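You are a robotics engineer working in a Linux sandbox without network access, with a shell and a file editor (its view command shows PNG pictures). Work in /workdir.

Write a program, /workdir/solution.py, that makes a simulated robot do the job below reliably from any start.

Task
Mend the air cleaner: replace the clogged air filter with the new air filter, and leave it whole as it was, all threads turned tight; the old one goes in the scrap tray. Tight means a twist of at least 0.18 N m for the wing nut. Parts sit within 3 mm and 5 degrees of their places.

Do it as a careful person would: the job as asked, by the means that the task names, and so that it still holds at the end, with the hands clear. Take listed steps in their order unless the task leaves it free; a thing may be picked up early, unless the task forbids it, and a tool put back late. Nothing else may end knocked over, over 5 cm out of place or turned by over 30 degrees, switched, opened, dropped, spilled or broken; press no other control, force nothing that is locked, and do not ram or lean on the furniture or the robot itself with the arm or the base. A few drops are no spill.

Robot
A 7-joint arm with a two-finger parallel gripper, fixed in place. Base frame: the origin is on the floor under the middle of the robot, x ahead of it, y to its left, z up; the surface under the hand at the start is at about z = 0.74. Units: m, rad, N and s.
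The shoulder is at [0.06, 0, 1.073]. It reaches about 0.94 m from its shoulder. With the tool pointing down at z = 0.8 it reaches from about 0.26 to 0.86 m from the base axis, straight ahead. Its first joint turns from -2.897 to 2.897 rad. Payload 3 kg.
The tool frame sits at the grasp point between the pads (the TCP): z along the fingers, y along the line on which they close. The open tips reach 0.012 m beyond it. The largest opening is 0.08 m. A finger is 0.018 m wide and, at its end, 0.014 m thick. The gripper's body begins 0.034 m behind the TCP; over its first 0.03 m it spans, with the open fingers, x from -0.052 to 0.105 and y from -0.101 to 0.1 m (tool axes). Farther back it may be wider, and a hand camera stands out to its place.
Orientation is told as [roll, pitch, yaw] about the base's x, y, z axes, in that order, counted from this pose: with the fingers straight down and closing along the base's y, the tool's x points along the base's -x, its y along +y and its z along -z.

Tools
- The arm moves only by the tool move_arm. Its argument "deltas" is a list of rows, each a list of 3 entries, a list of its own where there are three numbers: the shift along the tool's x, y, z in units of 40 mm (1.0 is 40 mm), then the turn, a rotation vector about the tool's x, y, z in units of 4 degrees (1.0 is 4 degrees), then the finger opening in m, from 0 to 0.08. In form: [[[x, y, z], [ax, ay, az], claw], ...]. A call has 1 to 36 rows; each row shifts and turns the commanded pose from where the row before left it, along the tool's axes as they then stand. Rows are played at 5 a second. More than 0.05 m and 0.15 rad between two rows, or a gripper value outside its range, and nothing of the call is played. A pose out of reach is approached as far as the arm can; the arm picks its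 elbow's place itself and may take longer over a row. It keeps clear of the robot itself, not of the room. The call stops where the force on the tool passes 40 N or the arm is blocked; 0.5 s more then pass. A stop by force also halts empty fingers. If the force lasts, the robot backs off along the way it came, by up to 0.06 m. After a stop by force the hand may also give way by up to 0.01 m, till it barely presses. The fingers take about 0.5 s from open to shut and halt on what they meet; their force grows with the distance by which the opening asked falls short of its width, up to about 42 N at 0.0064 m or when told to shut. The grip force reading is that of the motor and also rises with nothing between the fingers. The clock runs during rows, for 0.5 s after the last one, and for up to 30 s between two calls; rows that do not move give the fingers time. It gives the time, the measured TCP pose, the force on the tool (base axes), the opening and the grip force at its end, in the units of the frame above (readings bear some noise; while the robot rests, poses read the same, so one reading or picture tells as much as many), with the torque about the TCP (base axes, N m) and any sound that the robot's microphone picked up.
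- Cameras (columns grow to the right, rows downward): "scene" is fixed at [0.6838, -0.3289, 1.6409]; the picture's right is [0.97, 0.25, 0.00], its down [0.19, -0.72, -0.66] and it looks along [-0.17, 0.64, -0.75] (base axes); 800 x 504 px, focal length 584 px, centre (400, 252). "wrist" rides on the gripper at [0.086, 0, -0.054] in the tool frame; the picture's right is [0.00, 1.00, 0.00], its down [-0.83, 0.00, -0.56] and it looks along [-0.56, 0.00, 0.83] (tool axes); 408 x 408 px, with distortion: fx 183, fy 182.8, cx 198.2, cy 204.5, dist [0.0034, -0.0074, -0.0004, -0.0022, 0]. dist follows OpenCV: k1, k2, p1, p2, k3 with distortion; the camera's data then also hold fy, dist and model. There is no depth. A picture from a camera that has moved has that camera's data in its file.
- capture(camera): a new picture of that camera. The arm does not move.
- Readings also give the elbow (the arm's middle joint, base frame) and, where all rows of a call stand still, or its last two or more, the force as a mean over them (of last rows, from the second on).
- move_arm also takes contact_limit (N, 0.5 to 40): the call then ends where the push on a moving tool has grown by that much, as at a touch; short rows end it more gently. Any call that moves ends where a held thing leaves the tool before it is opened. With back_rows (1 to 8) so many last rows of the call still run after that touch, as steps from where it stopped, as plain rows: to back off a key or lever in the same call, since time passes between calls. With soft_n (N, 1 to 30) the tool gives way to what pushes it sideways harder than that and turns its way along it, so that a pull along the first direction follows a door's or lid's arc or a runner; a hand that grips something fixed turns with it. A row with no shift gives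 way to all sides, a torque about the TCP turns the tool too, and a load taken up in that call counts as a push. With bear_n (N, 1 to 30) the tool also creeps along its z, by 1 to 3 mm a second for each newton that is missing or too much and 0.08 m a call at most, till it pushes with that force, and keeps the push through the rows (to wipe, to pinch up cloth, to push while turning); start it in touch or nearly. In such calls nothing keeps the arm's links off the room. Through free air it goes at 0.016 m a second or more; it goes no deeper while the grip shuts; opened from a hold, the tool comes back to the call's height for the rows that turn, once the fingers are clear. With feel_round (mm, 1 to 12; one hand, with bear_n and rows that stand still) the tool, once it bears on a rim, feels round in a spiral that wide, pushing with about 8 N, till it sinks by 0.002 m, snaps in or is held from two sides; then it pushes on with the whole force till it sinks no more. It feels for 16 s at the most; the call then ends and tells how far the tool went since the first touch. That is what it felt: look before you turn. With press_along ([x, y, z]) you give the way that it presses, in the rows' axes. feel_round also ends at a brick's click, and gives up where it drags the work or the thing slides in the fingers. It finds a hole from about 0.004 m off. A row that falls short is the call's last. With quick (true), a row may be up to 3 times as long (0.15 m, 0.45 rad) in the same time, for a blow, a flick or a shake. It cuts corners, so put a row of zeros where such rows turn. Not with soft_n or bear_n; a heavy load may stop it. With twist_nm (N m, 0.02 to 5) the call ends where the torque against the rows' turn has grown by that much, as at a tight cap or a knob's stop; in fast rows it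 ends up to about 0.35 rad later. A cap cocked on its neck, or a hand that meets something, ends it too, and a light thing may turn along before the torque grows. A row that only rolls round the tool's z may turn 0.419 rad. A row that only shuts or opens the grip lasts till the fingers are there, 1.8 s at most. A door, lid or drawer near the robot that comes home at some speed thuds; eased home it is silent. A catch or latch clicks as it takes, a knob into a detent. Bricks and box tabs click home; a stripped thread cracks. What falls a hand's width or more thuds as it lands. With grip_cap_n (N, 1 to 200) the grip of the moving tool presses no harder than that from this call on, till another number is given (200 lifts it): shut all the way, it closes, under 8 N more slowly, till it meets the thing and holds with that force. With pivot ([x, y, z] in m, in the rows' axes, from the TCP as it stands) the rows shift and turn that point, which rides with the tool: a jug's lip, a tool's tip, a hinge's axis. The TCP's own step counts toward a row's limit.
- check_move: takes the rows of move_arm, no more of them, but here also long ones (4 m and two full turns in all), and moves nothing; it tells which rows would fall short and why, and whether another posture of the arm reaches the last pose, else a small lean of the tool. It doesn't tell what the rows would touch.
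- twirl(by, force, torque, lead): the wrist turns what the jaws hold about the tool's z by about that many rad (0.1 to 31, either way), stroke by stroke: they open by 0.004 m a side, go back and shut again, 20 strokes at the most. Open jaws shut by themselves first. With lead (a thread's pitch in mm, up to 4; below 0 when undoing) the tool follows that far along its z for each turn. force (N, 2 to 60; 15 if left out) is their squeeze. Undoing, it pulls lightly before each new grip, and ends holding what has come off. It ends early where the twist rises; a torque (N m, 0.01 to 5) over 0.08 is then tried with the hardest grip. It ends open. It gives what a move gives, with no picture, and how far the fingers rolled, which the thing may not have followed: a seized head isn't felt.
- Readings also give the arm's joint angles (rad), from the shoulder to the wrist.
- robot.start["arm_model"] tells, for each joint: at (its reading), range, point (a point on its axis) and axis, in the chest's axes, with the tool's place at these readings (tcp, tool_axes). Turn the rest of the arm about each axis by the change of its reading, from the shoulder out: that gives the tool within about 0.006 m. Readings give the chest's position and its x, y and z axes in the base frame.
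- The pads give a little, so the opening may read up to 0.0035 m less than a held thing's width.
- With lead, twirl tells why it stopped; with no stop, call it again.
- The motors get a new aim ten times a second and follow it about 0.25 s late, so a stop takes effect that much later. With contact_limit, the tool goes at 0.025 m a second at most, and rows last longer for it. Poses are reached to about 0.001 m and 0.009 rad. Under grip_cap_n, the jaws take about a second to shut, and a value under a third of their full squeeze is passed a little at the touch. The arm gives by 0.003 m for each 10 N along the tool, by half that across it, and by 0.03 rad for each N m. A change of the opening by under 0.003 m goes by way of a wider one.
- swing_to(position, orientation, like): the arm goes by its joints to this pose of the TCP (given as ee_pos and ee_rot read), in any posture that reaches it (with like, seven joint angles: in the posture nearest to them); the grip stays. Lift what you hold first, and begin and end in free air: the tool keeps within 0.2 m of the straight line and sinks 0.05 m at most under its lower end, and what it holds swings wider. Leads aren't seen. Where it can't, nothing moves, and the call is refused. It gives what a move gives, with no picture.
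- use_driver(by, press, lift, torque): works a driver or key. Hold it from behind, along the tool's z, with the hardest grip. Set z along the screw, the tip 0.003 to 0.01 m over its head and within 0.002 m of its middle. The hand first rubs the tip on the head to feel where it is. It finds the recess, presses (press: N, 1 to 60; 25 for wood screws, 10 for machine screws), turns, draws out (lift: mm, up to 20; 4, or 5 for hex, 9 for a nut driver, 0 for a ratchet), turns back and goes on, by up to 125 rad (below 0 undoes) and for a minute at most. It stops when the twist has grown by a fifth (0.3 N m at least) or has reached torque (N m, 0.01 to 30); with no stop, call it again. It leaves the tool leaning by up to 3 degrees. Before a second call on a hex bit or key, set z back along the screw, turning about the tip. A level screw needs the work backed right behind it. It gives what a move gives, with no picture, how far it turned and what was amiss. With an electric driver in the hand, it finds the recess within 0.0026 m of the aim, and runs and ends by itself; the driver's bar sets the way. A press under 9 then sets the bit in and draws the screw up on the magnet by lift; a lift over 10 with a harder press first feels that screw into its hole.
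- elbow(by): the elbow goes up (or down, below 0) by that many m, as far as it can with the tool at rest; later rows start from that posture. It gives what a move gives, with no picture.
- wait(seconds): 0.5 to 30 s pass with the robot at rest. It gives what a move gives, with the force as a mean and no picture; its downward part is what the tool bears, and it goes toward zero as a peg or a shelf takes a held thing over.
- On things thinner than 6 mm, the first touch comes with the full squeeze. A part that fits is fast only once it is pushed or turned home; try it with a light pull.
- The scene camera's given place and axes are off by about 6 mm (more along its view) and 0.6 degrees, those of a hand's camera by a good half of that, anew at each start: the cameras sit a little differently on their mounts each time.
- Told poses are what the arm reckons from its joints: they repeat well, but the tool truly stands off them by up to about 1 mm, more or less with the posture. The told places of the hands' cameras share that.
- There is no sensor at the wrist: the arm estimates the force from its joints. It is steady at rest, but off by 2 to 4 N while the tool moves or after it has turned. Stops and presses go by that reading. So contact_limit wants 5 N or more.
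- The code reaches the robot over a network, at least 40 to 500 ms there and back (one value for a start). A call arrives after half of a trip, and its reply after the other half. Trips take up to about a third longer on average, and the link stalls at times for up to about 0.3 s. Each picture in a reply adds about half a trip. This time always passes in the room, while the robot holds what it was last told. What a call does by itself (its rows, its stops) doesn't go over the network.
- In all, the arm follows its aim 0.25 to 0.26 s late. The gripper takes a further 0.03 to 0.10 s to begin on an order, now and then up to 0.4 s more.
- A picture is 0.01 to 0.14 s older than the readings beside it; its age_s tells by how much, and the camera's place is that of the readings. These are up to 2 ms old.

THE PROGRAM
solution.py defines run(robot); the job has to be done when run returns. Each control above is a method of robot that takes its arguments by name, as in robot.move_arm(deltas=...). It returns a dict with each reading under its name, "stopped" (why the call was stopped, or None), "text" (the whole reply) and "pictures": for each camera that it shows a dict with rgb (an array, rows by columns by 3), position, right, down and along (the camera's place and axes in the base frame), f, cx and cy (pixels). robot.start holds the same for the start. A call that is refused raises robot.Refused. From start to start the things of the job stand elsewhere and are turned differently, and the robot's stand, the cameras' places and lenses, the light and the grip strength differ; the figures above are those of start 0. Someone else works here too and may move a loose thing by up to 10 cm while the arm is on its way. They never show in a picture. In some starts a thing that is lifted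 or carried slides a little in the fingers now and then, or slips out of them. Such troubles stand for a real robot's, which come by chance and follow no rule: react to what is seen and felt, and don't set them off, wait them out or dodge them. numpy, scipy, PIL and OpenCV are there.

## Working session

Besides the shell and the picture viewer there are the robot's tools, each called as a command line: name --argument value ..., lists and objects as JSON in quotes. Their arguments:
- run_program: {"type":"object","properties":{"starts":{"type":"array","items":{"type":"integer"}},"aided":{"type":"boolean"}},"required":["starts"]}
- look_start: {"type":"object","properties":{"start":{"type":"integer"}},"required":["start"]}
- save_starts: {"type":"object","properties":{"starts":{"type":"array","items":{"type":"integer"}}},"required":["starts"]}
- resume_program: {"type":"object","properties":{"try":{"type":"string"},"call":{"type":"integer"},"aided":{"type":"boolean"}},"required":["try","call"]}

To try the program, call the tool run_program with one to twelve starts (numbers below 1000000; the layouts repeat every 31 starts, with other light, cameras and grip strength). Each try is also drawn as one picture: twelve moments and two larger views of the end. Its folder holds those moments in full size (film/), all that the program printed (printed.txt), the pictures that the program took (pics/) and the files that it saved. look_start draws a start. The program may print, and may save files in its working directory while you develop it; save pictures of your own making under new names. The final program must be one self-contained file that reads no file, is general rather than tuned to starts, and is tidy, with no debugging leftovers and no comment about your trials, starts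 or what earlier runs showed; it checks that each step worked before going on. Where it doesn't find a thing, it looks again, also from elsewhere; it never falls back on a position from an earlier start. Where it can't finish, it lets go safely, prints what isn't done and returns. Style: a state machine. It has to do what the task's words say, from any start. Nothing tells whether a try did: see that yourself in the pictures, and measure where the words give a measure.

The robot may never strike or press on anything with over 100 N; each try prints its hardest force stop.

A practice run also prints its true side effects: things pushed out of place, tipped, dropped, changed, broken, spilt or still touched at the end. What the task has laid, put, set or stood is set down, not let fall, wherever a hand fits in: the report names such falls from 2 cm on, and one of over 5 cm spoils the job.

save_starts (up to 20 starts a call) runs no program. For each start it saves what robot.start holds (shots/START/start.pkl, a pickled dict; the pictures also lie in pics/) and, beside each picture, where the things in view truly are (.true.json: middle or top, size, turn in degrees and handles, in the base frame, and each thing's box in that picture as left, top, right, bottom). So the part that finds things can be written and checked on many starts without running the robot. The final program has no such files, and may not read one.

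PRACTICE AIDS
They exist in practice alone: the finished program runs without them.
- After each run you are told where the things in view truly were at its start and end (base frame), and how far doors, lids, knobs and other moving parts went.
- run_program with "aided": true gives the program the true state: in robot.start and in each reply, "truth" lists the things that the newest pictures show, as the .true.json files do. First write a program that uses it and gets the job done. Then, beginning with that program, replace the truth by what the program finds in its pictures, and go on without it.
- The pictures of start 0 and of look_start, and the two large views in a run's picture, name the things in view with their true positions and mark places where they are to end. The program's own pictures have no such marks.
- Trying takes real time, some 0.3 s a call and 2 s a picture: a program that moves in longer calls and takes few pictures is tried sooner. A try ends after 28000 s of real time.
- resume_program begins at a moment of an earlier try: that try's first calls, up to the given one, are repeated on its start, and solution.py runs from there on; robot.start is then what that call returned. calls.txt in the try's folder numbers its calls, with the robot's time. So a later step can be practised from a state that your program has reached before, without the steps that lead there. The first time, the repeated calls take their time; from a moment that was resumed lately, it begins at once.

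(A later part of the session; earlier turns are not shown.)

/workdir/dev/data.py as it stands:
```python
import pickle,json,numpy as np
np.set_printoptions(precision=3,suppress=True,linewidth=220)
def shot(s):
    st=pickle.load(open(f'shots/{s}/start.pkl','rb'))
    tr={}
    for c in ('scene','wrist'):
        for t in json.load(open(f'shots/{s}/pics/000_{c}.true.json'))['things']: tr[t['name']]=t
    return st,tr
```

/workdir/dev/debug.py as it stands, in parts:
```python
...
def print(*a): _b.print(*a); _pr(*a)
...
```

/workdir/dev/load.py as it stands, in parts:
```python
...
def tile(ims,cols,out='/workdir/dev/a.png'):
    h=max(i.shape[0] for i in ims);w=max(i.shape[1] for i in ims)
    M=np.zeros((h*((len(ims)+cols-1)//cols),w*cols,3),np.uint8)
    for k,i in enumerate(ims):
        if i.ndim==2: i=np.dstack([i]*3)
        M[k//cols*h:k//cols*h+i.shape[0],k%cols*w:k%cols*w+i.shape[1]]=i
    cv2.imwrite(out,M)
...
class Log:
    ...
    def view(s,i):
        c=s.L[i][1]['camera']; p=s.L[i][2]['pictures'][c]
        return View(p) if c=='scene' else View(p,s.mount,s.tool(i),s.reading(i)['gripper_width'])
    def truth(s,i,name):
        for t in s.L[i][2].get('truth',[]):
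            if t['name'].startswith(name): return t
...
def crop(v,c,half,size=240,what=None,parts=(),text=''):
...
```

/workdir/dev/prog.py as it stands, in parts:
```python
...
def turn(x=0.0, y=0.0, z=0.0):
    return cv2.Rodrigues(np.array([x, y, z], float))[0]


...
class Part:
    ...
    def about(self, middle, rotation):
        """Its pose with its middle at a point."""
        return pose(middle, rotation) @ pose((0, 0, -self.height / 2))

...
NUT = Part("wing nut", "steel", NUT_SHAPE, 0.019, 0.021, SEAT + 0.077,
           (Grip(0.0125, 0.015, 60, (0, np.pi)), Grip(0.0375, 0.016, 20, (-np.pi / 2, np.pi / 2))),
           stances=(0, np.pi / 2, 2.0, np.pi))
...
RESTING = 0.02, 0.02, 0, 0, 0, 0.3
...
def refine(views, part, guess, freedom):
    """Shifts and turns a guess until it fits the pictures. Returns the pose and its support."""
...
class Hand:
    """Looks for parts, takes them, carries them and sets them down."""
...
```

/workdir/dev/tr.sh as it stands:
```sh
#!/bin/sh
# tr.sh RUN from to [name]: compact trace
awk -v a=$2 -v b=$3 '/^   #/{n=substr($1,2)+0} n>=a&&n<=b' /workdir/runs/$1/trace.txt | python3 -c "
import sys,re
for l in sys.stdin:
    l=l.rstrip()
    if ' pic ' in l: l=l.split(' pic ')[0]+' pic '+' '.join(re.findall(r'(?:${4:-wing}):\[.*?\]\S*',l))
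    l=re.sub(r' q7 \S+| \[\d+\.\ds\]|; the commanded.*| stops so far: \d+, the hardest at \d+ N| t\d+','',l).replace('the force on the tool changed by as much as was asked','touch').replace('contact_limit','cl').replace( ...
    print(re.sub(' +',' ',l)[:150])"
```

resume_program --try "012_start10" --call 174 --aided true

```text
start 10: the program ran to its end; ended at 1266 s after 492 calls; force stops 0; side effects: none; picture: runs/035_start10/film.png
truly, at the start (base frame, m): new air filter middle [0.581, -0.171, 0.766], turned 140.0 degrees; air cleaner cover middle [0.578, -0.237, 0.853], turned -90.0 degrees; wing nut middle [0.578, -0.237, 0.902], turned -90.0 degrees; scrap top [0.603, -0.497, 0.744], turned -90.0 degrees
truly, at the end (base frame, m): air cleaner cover middle [0.577, -0.237, 0.854], turned -90.0 degrees; wing nut middle [0.557, -0.241, 0.903], turned 87.0 degrees; clogged air filter middle [0.608, -0.496, 0.77], turned -90.0 degrees; scrap top [0.603, -0.497, 0.744], turned -90.0 degrees; scrap tray middle [0.603, -0.497, 0.756], turned -90.0 degrees
first 0
DROPPED (0.02, -0.03, 0.18, 1.3, 0) at call 29 [(array([ 0.1018, -0.0999,  0.006 ]), 165.0, 90)]
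  fetched after 2 at call 80
DROPPED (-0.02, -0.03, 0.18, 1.3, 0) at call 87 [(array([ 0.0197, -0.1227,  0.006 ]), -162.0, 90)]
   trouble: there is no room for the hand at 101
  fetched after 5 at call 179
DROPPED (-0.03, -0.035, 0.18, 1.0, 0) at call 186 [(array([-0.1583, -0.139 ,  0.006 ]), -106.0, 90)]
  fetched after 1 at call 217
DROPPED (0.004, -0.02, 0.18, 1.5, 0) at call 224 [(array([ 0.0041, -0.0206,  0.163 ]), 87.0, 0)]
   trouble: the arm fell short of its goal at 249
   trouble: the wing nut can't be found at 298
   trouble: the wing nut can't be found at 347
   trouble: the wing nut can't be found at 384
   trouble: the wing nut can't be found at 421
   trouble: the wing nut can't be found at 458
   trouble: the arm fell short of its goal at 491
  fetched after None at call 493
```

```bash
cd /workdir && cat > dev/tq.sh <<'E'
#!/bin/sh
/workdir/dev/tr.sh $1 $2 $3 $4 | grep "pic\|recog\|follow\|examine\|choose\|lower\|grip_cap\|trouble\|While\|check_hold\|DROP" | sed 's/<generator object Hand.//; s/at 0x[0-9a-f]*>//' | cut -c1-125 | uniq -f2
E
chmod +x dev/tq.sh; dev/tq.sh 035_start10 29 70 | grep -v "follow\|recog\|check_h"; echo; dev/tq.sh 035_start10 101 160 | grep -v "follow\|recog\|check_h"; dev/tq.sh 035_start10 224 232; dev/tr.sh 035_start10 246 249
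```

```text
 #30 pic wing:[0.478 -0.339 0.746]y165.0t90
 examine(wing nut [ 0.4816 -0.338 0.7468]) -> <[ 0.4806 -0.3285 0.7468] yaw -14.9 tilt 90.0> 
 choose(grasps  (wing nut)) -> (<[ 0.4765 -0.3439 0.7563] yaw -104.9 tilt 155.7> Grip(width=0.0375 height=0.0
 #40 pic wing:[0.478 -0.339 0.746]y165.0t90
 #42 r1 {'grip_cap_n': 20} [0.4772 -0.3437 0.7573] [0.003 -0.42 1.311] F [-0.3 -0.8 -0.6] Mz 0.06 w 0.0374
 choose(placings ) -> (<[ 0.537 -0.0885 0.76 ] yaw -89.4 tilt 131.3> Grip(width=0.0375 height=0.016 squeeze=2
 #47 pic wing:[0.567 -0.097 0.861]y91.0t66
 lower(<[ 0.537 -0.0885 0.76 ] yaw -89.4 tilt 131.3>) -> -0.0002 
 #53 pic wing:[0.537 -0.093 0.75]y-178.0t0
 examine(wing nut [ 0.5371 -0.0978 0.7518]) -> <[ 0.5363 -0.0934 0.74 ] yaw 3.0 tilt 0.0> 
 choose(grasps  (wing nut)) -> (<[ 0.5363 -0.0934 0.7587] yaw -177.0 tilt 164.1> Grip(width=0.0125 height=0.0
 #59 pic wing:[0.537 -0.093 0.75]y-178.0t0
 #61 r1 {'grip_cap_n': 60} [0.5367 -0.0938 0.759] [-0.124 -0.25 0.052] F [-1.0 2.7 0.3] Mz 0.04 w 0.0121
 choose(placings ) -> (<[ 0.4378 -0.1973 0.7589] yaw -179.4 tilt 165.6> Grip(width=0.0125 height=0.015 squeez
 #64 pic wing:[0.466 -0.197 0.863]y-179.0t15
 lower(<[ 0.4378 -0.1973 0.7589] yaw -179.4 tilt 165.6>) -> 0.0000 
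 #70 pic wing:[0.438 -0.198 0.75]y-179.0t0

 #104 pic wing:[0.476 -0.154 0.746]y178.0t114
 examine(wing nut [ 0.4772 -0.1372 0.7468]) -> <[ 0.4766 -0.1443 0.7506] yaw -1.0 tilt 114.6> 
 choose(grasps  (wing nut)) -> (<[ 0.4763 -0.1589 0.7545] yaw -91.0 tilt 171.7> Grip(width=0.0375 height=0.01
 #110 pic wing:[0.476 -0.154 0.746]y178.0t114
 #112 r1 {'grip_cap_n': 20} [0.4765 -0.159 0.7543] [0.0 0.143 1.552] F [-1.1 -0.9 -0.5] Mz -0.36 w 0.0374
 choose(placings ) -> (<[ 0.4965 -0.1182 0.7567] yaw -119.4 tilt 147.2> Grip(width=0.0375 height=0.016 squeez
 #117 pic wing:[0.534 -0.117 0.885]y91.0t125
 lower(<[ 0.4965 -0.1182 0.7567] yaw -119.4 tilt 147.2>) -> -0.0015 
 #123 pic wing:[0.497 -0.116 0.746]y151.0t90
 examine(wing nut [ 0.4965 -0.1171 0.7457]) -> <[ 0.5038 -0.1066 0.7468] yaw -34.4 tilt 90.0> 
 choose(grasps  (wing nut)) -> (<[ 0.4947 -0.1198 0.756 ] yaw -124.4 tilt 158.6> Grip(width=0.0375 height=0.0
 #125 pic wing:[0.497 -0.116 0.746]y151.0t90
 #127 r1 {'grip_cap_n': 20} [0.4948 -0.1196 0.7565] [-0.002 0.377 0.97] F [1.4 -0.2 -0.4] Mz -0.24 w 0.0376
 choose(placings ) -> (<[ 0.4925 -0.0998 0.7565] yaw -149.4 tilt 158.4> Grip(width=0.0375 height=0.016 squeez
 #130 pic wing:[0.535 -0.097 0.864]y96.0t112
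 lower(<[ 0.4925 -0.0998 0.7565] yaw -149.4 tilt 158.4>) -> -0.0008 
 #136 pic wing:[0.497 -0.097 0.746]y124.0t90
 examine(wing nut [ 0.4964 -0.0972 0.746 ]) -> <[ 0.5059 -0.0906 0.7468] yaw -59.2 tilt 90.0> 
 choose(grasps  (wing nut)) -> (<[ 0.4921 -0.0988 0.7563] yaw -149.2 tilt 155.7> Grip(width=0.0375 height=0.0
 #138 pic wing:[0.497 -0.097 0.746]y124.0t90
 #141 r1 {'grip_cap_n': 20} [0.4924 -0.0986 0.7569] [0.0 -0.419 0.537] F [-0.5 -0.4 0.9] Mz 0.09 w 0.0376
 choose(placings ) -> (<[ 0.537 -0.0889 0.76 ] yaw -89.4 tilt 131.2> Grip(width=0.0375 height=0.016 squeeze=2
 #146 pic wing:[0.567 -0.097 0.859]y92.0t66
 lower(<[ 0.537 -0.0889 0.76 ] yaw -89.4 tilt 131.2>) -> -0.0003 
 #152 pic wing:[0.537 -0.093 0.75]y-179.0t0
 examine(wing nut [ 0.5374 -0.0967 0.7518]) -> <[ 0.5358 -0.0931 0.74 ] yaw 0.4 tilt 0.0> 
 choose(grasps  (wing nut)) -> (<[ 0.5358 -0.0931 0.7587] yaw -179.6 tilt 164.1> Grip(width=0.0125 height=0.0
 #158 pic wing:[0.537 -0.093 0.75]y-179.0t0
 #160 r1 {'grip_cap_n': 60} [0.5362 -0.0928 0.7593] [-0.117 -0.253 0.007] F [-0.2 0.4 0.3] Mz -0.11 w 0.0121
 #225 pic wing:[0.557 -0.241 0.903]y87.0t0
 recognise (<[ 0.5758 -0.2364 0.898 ] yaw 11.1 tilt 0.0> 0.1364)
 #229 pic wing:[0.557 -0.241 0.903]y87.0t0
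 recognise (<[ 0.5544 -0.2468 0.8999] yaw -53.4 tilt 100.6> 0.4846)
 examine(wing nut [ 0.5776 -0.2368 0.9025]) -> None 
 #246 r17 [0.3881 -0.1348 0.7999] [0.002 0.003 1.016] F [4.7 0.2 -0.3] Mz -0.22 w 0.0484
 #247 pic wing:[0.557 -0.241 0.903]y87.0t0
 recognise (<[ 0.3773 -0.1188 0.7335] yaw 175.6 tilt 60.4> 0.5739)
 sightings(wing nut) -> () 
 find_tumbled(wing nut (view view view) [ 0.3876 -0.135 0.7505]) -> None 
 examine(wing nut [ 0.3876 -0.135 0.7505]) -> None 
 #248 r16 [0.3692 -0.4706 0.8011] [-0.002 0.002 0.314] F [2.1 1.1 0.0] Mz 0.06 w 0.0484 out of reach approached as far as the arm can: row 11 (row 11:
 trouble: the arm fell short of its goal at 249
 #249 r1 [0.3694 -0.4704 0.8011] [-0.002 0.002 0.316] F [1.8 0.9 -0.2] Mz 0.12 w 0.0645
```

```bash
cd /workdir && grep "#248 " runs/035_start10/trace.txt; cd dev; cat > t21.py <<'E'
from load import *
ims=[]
for L,I in ((Log('035_start10:012_start10'),(227,229,231)),(Log('028_start29:025_start29'),(131,133,135)),(Log('033_start10:012_start10'),(55,57,59))):
  for i in I:
    t=L.truth(i,'wing'); v=L.view(i); c=np.array(t['centre'])
    T=NUT.about(c+(0,0,-.0005),turn(z=np.radians(t['yaw']))@turn(x=np.radians(t['tilt'])))
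    T,s=refine([v],NUT,T,RESTING)
    ims+=[crop(v,c,.045,200,text=str(i)),crop(v,c,.045,200,what='steel',parts=[(NUT,T)],text=f'{s:.2f}')]
tile(ims,6)
E
python t21.py
```

```text
   #248 t768 r16  [0.3692, -0.4706, 0.8011] [-0.002, 0.002, 0.314] F [2.1, 1.1, 0.0] Mz 0.06 w 0.0484 q7 -2.082 out of reach, approached as far as the arm can: row 11 (row 11: joint 1, 2 at its end (1 is at the shoulder); short by 0.011 m and 0.017 rad)
```

View /workdir/dev/a.png

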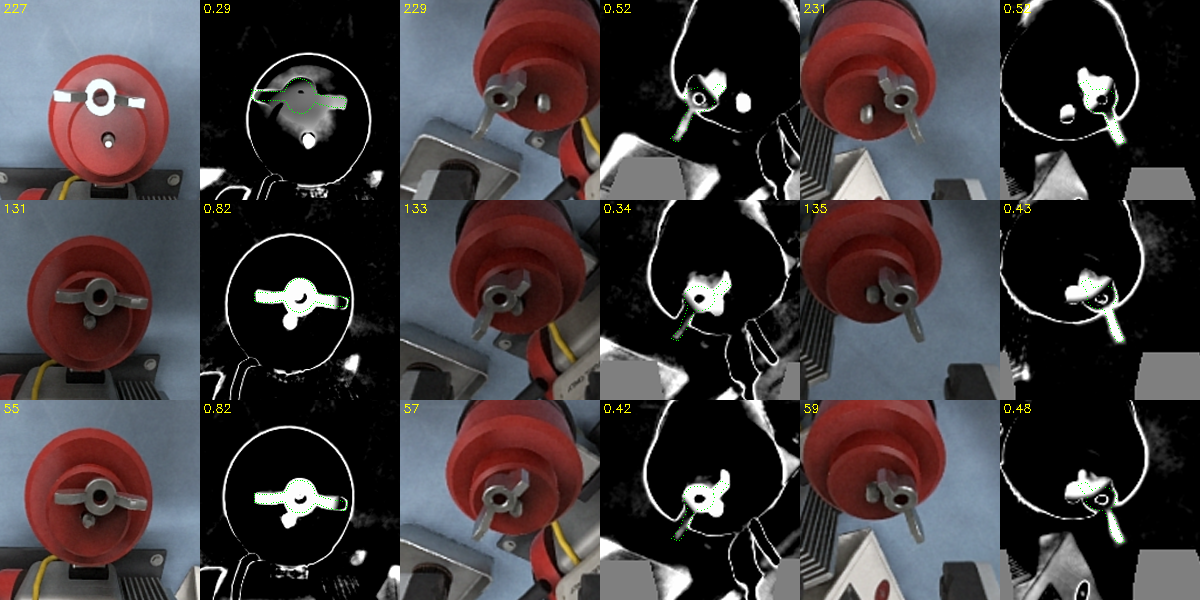

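```bash
cd /workdir && python - <<'E'
import pickle,glob,numpy as np
L=pickle.load(open('/workdir/runs/035_start10/log.pkl','rb'))
for i in list(range(0,490,25))+[246,248]:
    while 'ee_pos' not in L[i][2]: i+=1
    o=L[i][2]; print(i,o['ee_pos'],o['joint angles'],o['elbow'])
print([(j['range']) for j in L[0][2].get('arm_model',{}).get('joints',[])])
for f in sorted(glob.glob('runs/02[45]_*/log.pkl')):
    L=pickle.load(open(f,'rb')); Q=np.array([o['joint angles'] for _,_,o in L if 'ee_pos' in o]); E=np.array([o['elbow'] for _,_,o in L if 'ee_pos' in o])
    print(f,Q.min(0)[:6],Q.max(0)[:6],E[:,2].min())
print(L[0][2]['arm_model'])
E
```

```text
0 [0.6377, -0.2358, 0.9829] [-1.208, 0.487, 0.922, 1.864, -0.457, 1.018, -0.098] [0.1898, -0.1559, 1.3292]
25 [0.5471, -0.259, 0.9355] [-1.457, 0.347, 0.988, 2.185, -0.4, 0.799, -1.52] [0.1449, -0.1411, 1.355]
50 [0.5365, -0.0882, 0.7598] [-1.73, -1.48, 2.08, 2.29, 0.934, 0.595, -1.855] [0.1819, 0.303, 1.0621]
75 [0.4377, -0.1975, 0.7847] [-2.168, -1.1, 1.899, 2.48, 1.508, 1.005, -1.41] [0.2899, 0.199, 1.1931]
100 [0.4752, -0.1494, 0.7526] [-2.121, -1.141, 1.993, 2.402, 1.562, 0.977, -1.285] [0.2819, 0.2179, 1.174]
126 [0.4947, -0.1197, 0.7563] [-1.984, -1.223, 2.018, 2.311, 1.162, 0.885, -1.798] [0.2521, 0.253, 1.1469]
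150 [0.5369, -0.0887, 0.7994] [-1.723, -1.372, 2.018, 2.347, 0.798, 0.588, -1.829] [0.181, 0.302, 1.101]
176 [0.4387, -0.1971, 0.7546] [-2.253, -1.065, 2.014, 2.447, 1.543, 0.909, -1.433] [0.303, 0.1811, 1.1951]
200 [0.4677, -0.2775, 0.871] [-2.473, -0.592, 1.92, 2.363, 0.869, 0.759, -1.211] [0.265, 0.0629, 1.319]
226 [0.6374, -0.2365, 0.9526] [-2.421, -1.422, 1.484, 1.801, 1.403, 1.62, -1.103] [0.3479, 0.1439, 1.1271]
250 [0.3695, -0.4701, 0.9814] [-2.852, -1.326, 1.435, 2.021, 1.295, 1.583, -2.065] [0.3751, 0.0089, 1.16]
275 [0.3609, -0.6203, 0.801] [-1.531, 0.871, 0.487, 1.592, -0.515, 0.812, -0.84] [0.1101, -0.287, 1.2209]
300 [0.5072, -0.2364, 1.0996] [-2.171, -1.094, 1.216, 2.075, 0.99, 1.62, -1.22] [0.2752, 0.177, 1.243]
326 [0.3002, -0.6205, 0.8008] [-1.616, 0.799, 0.463, 1.714, -0.496, 0.747, 0.084] [0.0838, -0.2791, 1.24]
351 [0.6372, -0.2364, 0.9526] [-2.41, -1.285, 1.569, 1.812, 1.295, 1.503, -1.08] [0.3412, 0.141, 1.1619]
375 [0.6778, -0.3362, 1.1] [-2.859, -1.206, 1.452, 1.218, 1.262, 1.803, -1.004] [0.3632, 0.0028, 1.195]
400 [0.4364, -0.0365, 1.1] [-1.604, -1.428, 0.972, 2.419, 1.004, 1.834, -1.016] [0.1381, 0.304, 1.1639]
425 [0.6376, -0.2363, 0.9519] [-2.417, -1.4, 1.499, 1.805, 1.389, 1.599, -1.098] [0.347, 0.1439, 1.1329]
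452 [0.4218, -0.1389, 0.7964] [-1.847, -1.412, 1.785, 2.604, 1.67, 1.328, -1.314] [0.223, 0.281, 1.1059]
476 [0.4473, -0.1203, 0.7974] [-1.829, -1.396, 1.785, 2.553, 1.653, 1.309, -1.244] [0.2181, 0.2831, 1.111]
246 [0.3881, -0.1348, 0.7999] [-1.768, -1.422, 1.784, 2.707, 1.698, 1.346, -2.347] [0.201, 0.293, 1.1021]
248 [0.3692, -0.4706, 0.8011] [-2.857, -1.723, 1.642, 2.047, 1.738, 1.574, -2.082] [0.382, 0.008, 1.0189]
[]
runs/024_start11/log.pkl [-0.267 -0.642 -0.061  0.778 -0.524  0.302] [0.506 1.119 0.663 2.388 0.04  1.417] 1.142
runs/024_start12/log.pkl [ 0.66  -0.079  0.021  0.773 -0.593  0.426] [1.415e+00 1.075e+00 8.900e-01 2.339e+00 2.000e-03 1.401e+00] 1.156
runs/024_start13/log.pkl [ 0.162 -0.6   -0.002  0.756 -0.777  0.267] [1.162 1.072 1.056 2.618 0.29  1.417] 1.161
runs/024_start14/log.pkl [ 0.25  -0.265  0.169  0.843 -0.897  0.293] [1.122 1.025 1.199 2.536 0.316 1.408] 1.181
runs/024_start15/log.pkl [ 0.007 -0.538 -0.07   0.981 -0.426  0.241] [0.672 0.897 0.621 2.51  0.052 1.354] 1.2101
runs/024_start16/log.pkl [ 0.126 -0.489  0.     1.271 -0.857  0.209] [1.124 0.833 1.258 2.831 0.239 1.211] 1.2311
runs/024_start17/log.pkl [ 0.15  -0.319 -0.269  0.745 -0.281  0.339] [0.841 1.127 0.438 2.285 0.166 1.358] 1.136
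runs/024_start18/log.pkl [-1.59  -0.955  0.405  1.248 -1.021  0.262] [0.929 0.784 2.517 2.656 1.159 1.342] 1.2061
runs/024_start19/log.pkl [ 0.552 -0.648 -0.208  1.103 -0.661  0.204] [1.627 0.869 0.908 2.534 0.113 1.389] 1.2209
runs/024_start22/log.pkl [ 0.255 -0.276  0.023  0.798 -0.817  0.401] [1.103 1.272 1.068 2.32  0.007 1.417] 1.1012
runs/024_start24/log.pkl [ 0.337 -0.651  0.056  0.785 -0.808  0.461] [1.07  1.243 1.051 2.421 0.035 1.41 ] 1.1091
runs/024_start25/log.pkl [-0.079 -0.094 -0.501  0.761 -0.264  0.257] [0.979 1.108 0.443 2.429 0.229 1.395] 1.14
runs/025_start17/log.pkl [ 0.112 -0.319 -0.271  0.717 -0.342  0.339] [0.846 1.14  0.506 2.278 0.161 1.367] 1.1322
runs/025_start19/log.pkl [ 0.63  -0.648 -0.192  1.117 -0.538  0.213] [1.611 0.85  0.836 2.532 0.101 1.389] 1.225
runs/025_start26/log.pkl [-0.065 -0.623 -0.01   1.332 -0.463  0.152] [0.59  0.761 0.623 2.639 0.15  1.176] 1.248
runs/025_start27/log.pkl [ 0.527 -0.609 -0.311  0.775 -0.501  0.276] [1.52  1.108 0.789 2.419 0.148 1.396] 1.1439
runs/025_start28/log.pkl [-0.07  -0.361 -0.297  0.983 -0.572  0.227] [0.894 0.899 0.73  2.519 0.134 1.309] 1.21
runs/025_start29/log.pkl [ 0.209 -0.365 -0.593  0.81  -0.159  0.332] [1.244 1.108 0.248 2.384 0.363 1.342] 1.1401
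runs/025_start30/log.pkl [ 0.503 -0.257  0.028  0.778 -0.571  0.438] [1.333 1.131 0.89  2.337 0.07  1.401] 1.1389
{'at': [1.18997, -0.25674, 0.27541, 2.10487, 0.06964, 1.28439, 1.43867], 'range': [[-2.86234, 2.86234], [-1.72788, 1.72788], [-2.86234, 2.86234], [0.10472, 3.03687], [-2.86234, 2.86234], [-0.57596, 3.12414], [-3.64774, 2.07694]], 'point': [[0.06, 0.0, 0.0], [0.06, 0.0, 0.0], [0.0302, -0.0745, 0.3056], [0.0379, 0.0051, 0.3258], [0.0845, 0.394, 0.2964], [0.0845, 0.394, 0.2964], [0.0964, 0.4813, 0.1895]], 'axis': [[0.0, 0.0, 1.0], [-0.9284, 0.3717, 0.0], [-0.0944, -0.2357, 0.9672], [-0.9911, 0.1135, -0.069], [0.1285, 0.9508, -0.282], [-0.9911, 0.1333, -0.0022], [0.0023, 0.0002, -1.0]], 'slides': [False, False, False, False, False, False, False], 'tcp': [0.0967, 0.4813, 0.0895], 'tool_axes': [[-1.0, 0.0015, -0.0023], [0.0015, 1.0, 0.0002], [0.0023, 0.0002, -1.0]]}
```

```bash
cd /workdir; wc -l src/*.py; cat src/p1.py src/p2.py
```

```text
  222 src/p1.py
  246 src/p2.py
  275 src/p3.py
  336 src/p4.py
  307 src/p5.py
 1386 total
"""Replaces the filter of a small engine's air cleaner.

A state machine takes off the wing nut and the cover, puts the clogged filter in the scrap tray, fits the new
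filter and the cover, and runs the nut down tight. Each state first looks where its part is, so it can be entered
again after a slip or after somebody has moved a thing. Poses are 4 x 4 matrices in the base frame (m, rad).
"""
from contextlib import suppress
from copy import copy
from dataclasses import dataclass, replace
from enum import Enum
from itertools import product

import cv2
import numpy as np
from numpy.linalg import inv, norm
from scipy.optimize import least_squares
from scipy.spatial.transform import Rotation


class Trouble(Exception):
    """A step has not worked."""


# ---------------------------------------------------------------------------------------------------- geometry

DOWN = np.diag([-1.0, 1.0, -1.0])
ALL_ROUND = tuple(np.arange(24) * np.pi / 12)


def pose(position=(0, 0, 0), rotation=np.eye(3)):
    T = np.eye(4)
    T[:3, :3], T[:3, 3] = rotation, position
    return T


def turn(x=0.0, y=0.0, z=0.0):
    return cv2.Rodrigues(np.array([x, y, z], float))[0]


def moved(T, x=0.0, y=0.0, z=0.0):
    return pose((x, y, z)) @ T


def apply(T, points):
    return np.asarray(points) @ T[:3, :3].T + T[:3, 3]


def wrap(angle, period=2 * np.pi):
    return (angle + period / 2) % period - period / 2


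def bearing(vector):
    return np.arctan2(vector[1], vector[0])


def heading(yaw):
    return np.array([np.cos(yaw), np.sin(yaw), 0.0])


def apart(A, B):
    """Level distance between two poses."""
    return norm(A[:2, 3] - B[:2, 3])


def tilt(T):
    return np.arccos(np.clip(T[2, 2], -1, 1))


def lathe(*rings, sides=48):
    """Points on rings, given as (radius, height), about the z axis."""
    a = np.linspace(0, 2 * np.pi, sides, endpoint=False)
    return np.vstack([np.c_[r * np.cos(a), r * np.sin(a), np.full(sides, h)] for r, h in rings])


def grid(*axes):
    return np.stack(np.meshgrid(*axes, indexing="ij"), -1).reshape(-1, len(axes)).astype(float)


def span(low, high, step):
    return np.linspace(low, high, int(np.ceil((high - low) / step - 1e-6)) + 1)


def border(x, y, z, step):
    """Points round a level rectangle."""
    return np.vstack([grid(span(*x, step), y, [z]), grid(x, span(*y, step)[1:-1], [z])])


# ------------------------------------------------------------------------------------------------ things' shapes

WIDE_OPEN, FINGER_PLAY = 0.08, 0.016
BENCH = 0.74
SEAT = BENCH + 0.075
STUD_TIP = SEAT + 0.086
THREAD_PITCH = 0.001
THREAD_START = STUD_TIP - 0.003   # the nut's foot when it rests on the first turn of the thread


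@dataclass(frozen=True)
class Grip:
    """A way to hold a part, with the fingers closing across its bore."""
    width: float
    height: float        # of the TCP over the part's foot
    squeeze: float
    spins: tuple = ALL_ROUND   # of the hand about the bore

    @property
    def opening(self):
        return min(self.width + FINGER_PLAY, WIDE_OPEN)


@dataclass(frozen=True, eq=False)
class Part:
    """A part that goes on the stud. Its frame is in the middle of its foot, with z along its bore."""
    name: str
    colour: str
    pieces: tuple        # convex pieces, each as its corners
    radius: float
    height: float
    seat: float          # height of its foot when fitted
    grips: tuple         # the usual one first, then those for a part that has fallen over
    stances: tuple = (0, np.pi / 2)   # the leans at which it can rest
    reversible: bool = False

    @property
    def grip(self):
        return self.grips[0]

    @property
    def corners(self):
        return np.vstack(self.pieces)

    @property
    def solids(self):
        return [((0, 0), (0, 0), (min(piece[:, 2]), max(piece[:, 2])), max(abs(piece[:, 0]))) for piece in self.pieces]

    def middle(self, T):
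        return apply(T, (0, 0, self.height / 2))

    def about(self, middle, rotation):
        """Its pose with its middle at a point."""
        return pose(middle, rotation) @ pose((0, 0, -self.height / 2))

    def resting(self, point, rotation):
        """Its pose on a level surface, with its middle over a point of that surface."""
        T = self.about(point, rotation)
        return moved(T, z=point[2] - apply(T, self.corners)[:, 2].min())


WING = np.array([(x, y, z) for x, z in ((0.006, 0.001), (0.012, 0.004), (0.019, 0.012), (0.019, 0.021),
                                        (0.013, 0.021), (0.006, 0.011)) for y in (-0.0017, 0.0017)])
NUT_SHAPE = (lathe((0.0068, 0), (0.0068, 0.0105), sides=16), WING, WING * [-1, 1, 1])
NUT_TOP = (lathe((0.0068, 0.0105), sides=16), *(wing[i:i + 4] for wing in NUT_SHAPE[1:] for i in (6, 8)))
NUT_UNDERSIDE = (lathe((0.0068, 0), sides=16), *(wing[i:i + 4] for wing in NUT_SHAPE[1:] for i in (0, 2)))
COVER_SHAPE = (lathe((0.038, 0), (0.038, 0.056), (0.034, 0.06)), lathe((0.023, 0.056), (0.023, 0.075), (0.021, 0.077)))
COVER_ABOVE_BASE = tuple(np.maximum(piece, [-1, -1, 0.011]) for piece in COVER_SHAPE)
FILTER_SHAPE = (lathe((0.028, 0), (0.028, 0.052)),)

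NUT = Part("wing nut", "steel", NUT_SHAPE, 0.019, 0.021, SEAT + 0.077,
           (Grip(0.0125, 0.015, 60, (0, np.pi)), Grip(0.0375, 0.016, 20, (-np.pi / 2, np.pi / 2))),
           stances=(0, np.pi / 2, 2.0, np.pi))
COVER = Part("cover", "red", COVER_SHAPE, 0.038, 0.077, SEAT, (Grip(0.0455, 0.074, 30), Grip(0.074, 0.004, 30)))
NEW_FILTER = Part("new filter", "orange", FILTER_SHAPE, 0.028, 0.052, SEAT, (Grip(0.0555, 0.0535, 20),), reversible=True)
OLD_FILTER = replace(NEW_FILTER, name="clogged filter", colour="sooty")
OLD_FILTER_TOP = replace(OLD_FILTER, colour="brown", pieces=(lathe((0.028, 0.049), (0.028, 0.051)),))


def coloured_pieces(part, T):
    """What shows a part's colour: the nut's flanks mirror what it stands on, and the base hides the cover's foot."""
    if part is NUT and abs(T[2, 2]) > 0.76:
        return NUT_TOP if T[2, 2] > 0 else NUT_UNDERSIDE
    if part is COVER and abs(T[2, 3] - SEAT) < 0.005:
        return COVER_ABOVE_BASE
    return part.pieces


# Solids are (x range, y range, z range, radius by which the plan is widened).
# The engine's frame is on the bench under the stud, with y towards the block and x towards the fan.
ENGINE_SOLIDS = (
    ((0, 0), (0, 0), (0.08, 0.161), 0.004),                # stud
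    ((0, 0), (0, 0), (0.069, 0.081), 0.0425),              # base of the air cleaner
    ((0, 0), (0, 0.07), (0.01, 0.07), 0.02),               # elbow and carburettor
    ((0.02, 0.05), (0.06, 0.087), (0.03, 0.11), 0.003),    # fuel hose
    ((-0.1, 0.16), (0.075, 0.2), (0, 0.006), 0),           # foot plate
    ((-0.037, 0.086), (0.087, 0.187), (0, 0.156), 0),      # block and tank
    ((0.042, 0.042), (0.137, 0.137), (0.15, 0.168), 0.019),  # fuel cap
    ((-0.092, -0.037), (0.097, 0.177), (0.03, 0.1), 0),    # fins
    ((-0.105, -0.09), (0.11, 0.164), (0.04, 0.092), 0),    # cylinder head
    ((0.07, 0.118), (0.083, 0.191), (0, 0.114), 0),        # fan housing
    ((0.085, 0.143), (0.088, 0.102), (0.092, 0.116), 0),   # starter handle
)
TRAY_X, TRAY_Y, TRAY_RIM, TRAY_FLOOR = 0.075, 0.065, 0.032, 0.004
TRAY_SOLIDS = tuple(wall for s in (-1, 1) for wall in (
    ((s * TRAY_X, s * TRAY_X), (-TRAY_Y, TRAY_Y), (0, TRAY_RIM), 0.002),
    ((-TRAY_X, TRAY_X), (s * TRAY_Y, s * TRAY_Y), (0, TRAY_RIM), 0.002)))
# The leaflet's frame is in the middle of its front foot; it leans back along y.
LEAFLET_X, LEAFLET_TOP, LEAFLET_LEAN = 0.21, 0.265, 0.5
LEAFLET_SOLIDS = tuple(((-LEAFLET_X, LEAFLET_X), (LEAFLET_LEAN * z, 0.19), (z, z + 0.045), 0)
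                       for z in np.arange(0, LEAFLET_TOP, 0.045))


def leaflet_face(xs, zs):
    points = grid(xs, [0], zs)
    points[:, 1] = LEAFLET_LEAN * points[:, 2]
    return points


# A pattern lists (points, colour, weight): the points should show that colour, or not show it if the weight is below 0.
ENGINE_PATTERN = (
    (border((-0.028, 0.078), (0.095, 0.18), 0.155, 0.02), "pale", 1),
    (grid([0.088, 0.096], [0.09, 0.1], [0.05, 0.07]), "red", 0.5),
    *((border((-0.1 + d, 0.16 - d), (0.075 + d, 0.2 - d), 0.006, 0.015), "blue", -np.sign(d))
      for d in (-0.008, -0.003, 0.003, 0.008)))
TRAY_PATTERN = (
    (grid([-0.04, 0, 0.04], [-0.035, 0, 0.035], [TRAY_RIM]), "blue", -0.5),
    *((border((d - TRAY_X, TRAY_X - d), (d - TRAY_Y, TRAY_Y - d), TRAY_RIM, 0.025), "blue", -np.sign(d))
      for d in (-0.012, -0.003, 0.003, 0.012)))
LEAFLET_PATTERN = (
    (leaflet_face(span(-0.2, 0.2, 0.04), [0.006, 0.02]), "blue", -1),
    (leaflet_face([-0.202, 0.202], [0.01, 0.03, 0.05]), "blue", -0.5),
    (leaflet_face([-0.22, 0.22], [0, 0.01, 0.02]), "blue", 0.5),
    (grid(span(-0.2, 0.2, 0.04), [-0.02, -0.006], [0]), "blue", 1),
    (leaflet_face(span(-0.17, 0.17, 0.07), span(0.04, 0.23, 0.05)), "print", 1))


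# ------------------------------------------------------------------------------------------------------ vision

def blur(image, sigma):
    return cv2.GaussianBlur(image, (0, 0), sigma)


def background(image):
    """A map of values from -1 to 1, without its small things."""
    return cv2.medianBlur(np.clip(128 * image + 128, 0, 255).astype(np.uint8), 61) / np.float32(128) - 1


def sample(image, px):
    """Bilinear lookup at pixel positions of any shape; 0 outside the picture."""
    rows = np.asarray(px, np.float32).reshape(-1, px.shape[-2], 2) if px.size else ()
    values = [cv2.remap(image, rows[i:i + 30000], None, cv2.INTER_LINEAR) for i in range(0, len(rows), 30000)]
    return np.concatenate(values or [[]]).reshape(px.shape[:-1] + image.shape[2:])


def fingers(opening):
    """The two fingers as convex pieces in the tool frame."""
    tip = grid([-0.01, 0.01], [0, 0.015], [-0.01, 0.012])
    root = np.vstack([tip[tip[:, 2] < 0], grid([-0.012, 0.012], [0.002, 0.031], [-0.036])])
    return [(piece + [0, opening / 2, 0]) * [1, side, 1] for piece in (tip, root) for side in (-1, 1)]


class View:
    """An undistorted picture with its camera's pose and its colour maps (1 yes, -1 no, 0 can't tell)."""

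    def __init__(self, picture, mount=np.eye(4), tool=None, opening=0.0):
        f, cx, cy = picture["f"], picture["cx"], picture["cy"]
        rgb = np.asarray(picture["rgb"], np.float32)
        if "dist" in picture:
            lens, ideal = (np.array([[f, 0, cx], [0, fy, cy], [0, 0, 1]]) for fy in (picture.get("fy", f), f))
            lookup = cv2.initUndistortRectifyMap(lens, np.asarray(picture["dist"], float), None, ideal,
                                                 rgb.shape[1::-1], cv2.CV_32FC1)
            rgb = cv2.remap(rgb, *lookup, cv2.INTER_LINEAR, borderMode=cv2.BORDER_REPLICATE)
        axes = Rotation.from_matrix(np.c_[picture["right"], picture["down"], picture["along"]]).as_matrix()
        self.f, self.centre = f, np.array([cx, cy]) - 0.5
        self.told = pose(picture["position"], axes)
        self.pose = self.told @ mount
        self.visible = np.ones(rgb.shape[:2], np.float32)
        if tool is None:
            pixels = rgb[::4, ::4].reshape(-1, 3) + 1
            order = np.argsort(pixels[:, 2] / pixels[:, 0])
            white = np.median(pixels[order[len(order) // 7:len(order) // 3]], 0)
        else:
            palm = grid([-0.02, 0.021], [-0.1, 0.1], [-0.06, -0.036])
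            self.visible -= self.silhouette([apply(tool, piece) for piece in fingers(opening) + [palm]], margin=3)
            white = np.median(rgb[-8:].reshape(-1, 3), 0) + 1
        self.rgb = rgb * (white.mean() / white)
        self.colours, self.contrasts = self.colour_maps()

    def colour_maps(self):
        """Per colour, the map that tells it and the map in which its edges are placed."""
        r, g, b = cv2.split(blur(self.rgb, 0.7))
        warm, yellow = np.log((r + 8) / (g + 8)), np.log((g + 8) / (b + 8))
        blue = -warm - yellow
        light = np.log((r + g + b) / 3 + 8)
        bench = blue > 0.15
        light -= np.median(light[bench] if bench.any() else light)
        red = np.minimum(warm - 0.42, 0.42 * warm - yellow) / 0.12
        orange = np.minimum.reduce([yellow - 0.33, yellow - 0.42 * warm, warm + 0.05]) / 0.1
        dull = 0.4 - np.maximum(warm, yellow)
        gleam = np.maximum(light - background(light), 0)
        stands_out = np.maximum((background(blue) - blue + 0.2 * gleam - 0.09) / 0.08, background(red))
        scores = {
            "red": red,
            "orange": orange,
            "steel": np.minimum.reduce([stands_out, -red, -orange]),
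            "brown": np.minimum(-blue - 0.24, dull) / 0.08,
            "sooty": np.minimum(-blue - 0.14 * light - 0.28, dull) / 0.08,
            "blue": (blue - 0.11) / 0.08,
            "pale": np.minimum(light + 0.1, 0.25 - abs(blue + 0.12)) / 0.1,
            "print": (blur(abs(blur(light, 1) - blur(light, 3)), 6) - 0.03) / 0.02,
        }
        contrasts = {"red": r - 1.5 * g - 2 * np.maximum(g - b - 10, 0), "orange": 0.3 * r + g - 1.5 * b,
                     "steel": -3 * abs(r - b), "brown": 3 * (r - b).clip(0), "sooty": 20 * scores["sooty"].clip(-3, 2)}
        return {name: np.clip(score, -1, 1) for name, score in scores.items()}, contrasts

    def project(self, points):
        q = (np.asarray(points) - self.pose[:3, 3]) @ self.pose[:3, :3]
        return self.f * q[..., :2] / np.maximum(q[..., 2:], 0.01) + self.centre

    def at_height(self, px, z):
        """The point at height z that a pixel shows."""
        eye, ray = self.pose[:3, 3], self.pose[:3, :3] @ np.append((px - self.centre) / self.f, 1)
        return eye + ray * (z - eye[2]) / min(ray[2], -0.01)

    def scale(self, point):
        """Pixels to the metre at a point."""
        return self.f / max((point - self.pose[:3, 3]) @ self.pose[:3, 2], 0.01)

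    def shows(self, colour, points):
        return sample(self.colours[colour] * self.visible, self.project(points))

    def silhouette(self, pieces, margin=0):
        mask = np.zeros(self.visible.shape, np.uint8)
        for piece in pieces:
            if ((piece - self.pose[:3, 3]) @ self.pose[:3, 2]).max() > 0.01:
                cv2.fillConvexPoly(mask, cv2.convexHull(self.project(piece).round().astype(np.int32)), 1)
        return cv2.dilate(mask, np.ones((2 * margin + 1, 2 * margin + 1), np.uint8))

    def without(self, pieces, margin=2):
        """This view, blind where it shows the given convex pieces."""
        view = copy(self)
        view.visible = self.visible * (1 - self.silhouette(pieces, margin))
        return view

    def blobs(self, colour):
        """Middle and area of each patch of a colour."""
        mask = (blur(self.colours[colour], 1) * self.visible > 0).astype(np.uint8)
        _, _, stats, middles = cv2.connectedComponentsWithStats(mask)
        return zip(middles[1:], stats[1:, cv2.CC_STAT_AREA])

    def outline(self, part, T):
        """The visible outline of a part: points in its frame, their pixels and the outward normals there."""
        hulls = []
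        for piece in coloured_pieces(part, T):
            px = self.project(apply(T, piece))
            order = cv2.convexHull(px.astype(np.float32), returnPoints=False)[:, 0]
            sides = np.roll(px[order], -1, 0) - px[order]
            lengths = norm(sides, axis=1) + 1e-9
            hulls.append((piece[order], px[order], sides[:, ::-1] * [1, -1] / lengths[:, None], lengths))
        found = []
        for k, (corners, _, normals, lengths) in enumerate(hulls):
            ends = np.cumsum(lengths)
            along = np.linspace(0, ends[-1], int(np.clip(ends[-1] / 2, 12, 200)), endpoint=False)
            i = np.searchsorted(ends, along, side="right")
            left = ((ends[i] - along) / lengths[i])[:, None]
            points = corners[i] * left + np.roll(corners, -1, 0)[i] * (1 - left)
            px = self.project(apply(T, points))
            keep = sample(self.visible, px) > 0.99
            for _, other, other_normals, _ in hulls[:k] + hulls[k + 1:]:
                keep &= (px @ other_normals.T - (other * other_normals).sum(1)).max(1) > 0.5
            found.append((points[keep], px[keep], normals[i][keep]))
        return [np.vstack(column) for column in zip(*found)]

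    def edges(self, part, T, reach):
        """The outline, with each pixel moved to the strongest edge within reach."""
        points, px, normals = self.outline(part, T)
        steps = np.arange(-reach - 1, reach + 1.01, 0.25)
        lines = px[:, None] + steps[:, None] * normals[:, None]
        values = sample(self.contrasts[part.colour], lines)
        fall = (values[:, :-8] - values[:, 8:]) * (sample(self.visible, lines)[:, 8:] > 0.99)
        best = fall.argmax(1)
        keep = (fall.max(1) > 12) & (best > 0) & (best < fall.shape[1] - 1)
        return points[keep], (px + steps[4:-4][best][:, None] * normals)[keep], normals[keep]

    def support(self, part, T):
        """The share of a part's outline that has its colour inside and another outside."""
        _, px, normals = self.outline(part, T)
        scale = self.scale(T[:3, 3])
        inside, outside = px - normals * (0.8 + 0.05 * part.radius * scale), px + normals * (1.6 + 0.002 * scale)
        good = (sample(self.colours[part.colour], inside) > 0) & (sample(self.colours[part.colour], outside) < 0)
        return good.sum() / max(len(good), min(2 * part.radius * scale, 100), 10)


def fit(views, part, place, spread, reaches=(8, 4, 2)):
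    """Fits a part's outline to the edges. place(x) is its pose; x is expected within about spread of 0."""
    spread = np.asarray(spread, float)
    x = np.zeros(len(spread))

    def misfit(x, matches):
        T = place(x * spread)
        return np.concatenate([x] + [((view.project(apply(T, points)) - px) * normals).sum(1)
                                     for view, (points, px, normals) in zip(views, matches)])

    for reach in reaches:
        T = place(x * spread)
        matches = [view.edges(part, T, reach) for view in views]
        x = least_squares(misfit, x, loss="soft_l1", f_scale=0.5, ftol=1e-4, max_nfev=30, args=(matches,)).x
    return place(x * spread)


# How far a guess may be shifted along the base's axes and turned about them.
RESTING = 0.02, 0.02, 0, 0, 0, 0.3
SPINNING = 0.0003, 0.0003, 0, 0, 0, 0.3
THREADED = 0.001, 0.001, 0.01, 0, 0, 0
FREE = 0.02, 0.02, 0.02, 0.3, 0.3, 0.3


def refine(views, part, guess, freedom):
    """Shifts and turns a guess until it fits the pictures. Returns the pose and its support."""
    middle = part.middle(guess)
    reach = max(3, 0.14 * part.grip.width * views[0].scale(middle) + 2)
    T = fit(views, part, lambda x: part.about(middle + x[:3], turn(*x[3:]) @ guess[:3, :3]), freedom,
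            (1.4 * reach, 0.7 * reach, 2))
    return T, np.mean([view.support(part, T) for view in views])


def recognise(views, part, guesses, freedom, tries):
    """Refines the guesses that cover the part's colour best. Returns the best pose and its support."""
    def covered(T):
        points = apply(T, np.vstack([0.8 * piece + 0.2 * piece.mean(0) for piece in coloured_pieces(part, T)]))
        return np.mean([view.shows(part.colour, points) for view in views])

    found = [refine(views, part, T, freedom) for T in sorted(guesses, key=covered)[-tries:] if covered(T) > -0.5]
    return max(found, key=lambda fitted: fitted[1], default=(None, 0.0))


def match(views, pattern, places):
    """How well (-1 to 1) the views show a pattern at each of the places (x, y, z, yaw)."""
    cos, sin = np.cos(places[:, 3:]), np.sin(places[:, 3:])
    total = 0
    for points, colour, weight in pattern:
        x, y, z = points.T
        world = np.stack([cos * x - sin * y, sin * x + cos * y, 0 * cos + z], -1) + places[:, None, :3]
        total += weight * sum(view.shows(colour, world).mean(1) for view in views)
    return total / len(views) / sum(abs(weight) for _, _, weight in pattern)


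def search(views, pattern, middle, reach, yaws, step=0.02):
    """The pose within reach of a point at which a pattern matches best, from coarse to fine, and its score."""
    shifts = span(-reach, reach, step)
    places = grid(shifts, shifts, [0], yaws) + [*middle, 0]
    cell = np.array([step * (reach > 0), step * (reach > 0), 0, yaws[1] - yaws[0]])
    around = np.unique(grid(*[(-1, 0, 1)] * 4) * cell, axis=0)
    for shrink, kept in ((2, 30), (3, 10), (5, 5), (8, 3), (16, 1)):
        best = places[np.argsort(-match(views, pattern, places))[:kept]]
        places = (best[:, None] + around / shrink).reshape(-1, 4)
    scores = match(views, pattern, places)
    best = places[scores.argmax()]
    return pose(best[:3], turn(z=best[3])), scores.max()


def find_closed_cleaner(view):
    """The best guess at the fitted cover's pose in one picture, and its support."""
    best = None, 0.0
    for px, area in view.blobs(COVER.colour):
        middle = view.at_height(px, SEAT + COVER.height / 2)
        if norm(middle[:2]) < 0.95 and 0.3 < area / (2 * COVER.radius * view.scale(middle)) ** 2 < 3:
            best = max(best, refine([view], COVER, pose((*middle[:2], SEAT)), RESTING), key=lambda found: found[1])
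    return best


def calibrate(views, guess):
    """Fits the hand camera's mounting error and the cover's place to views of the fitted cover."""
    def place(x):
        for view in views:
            view.pose = view.told @ pose(x[:3], turn(*x[3:6]))
        return moved(guess, x[6], x[7])

    T = fit(views, COVER, place, [0.0015] * 3 + [0.003] * 3 + [0.02] * 2, (14, 10, 5, 2.5, 2))
    return inv(views[0].told) @ views[0].pose, T
```

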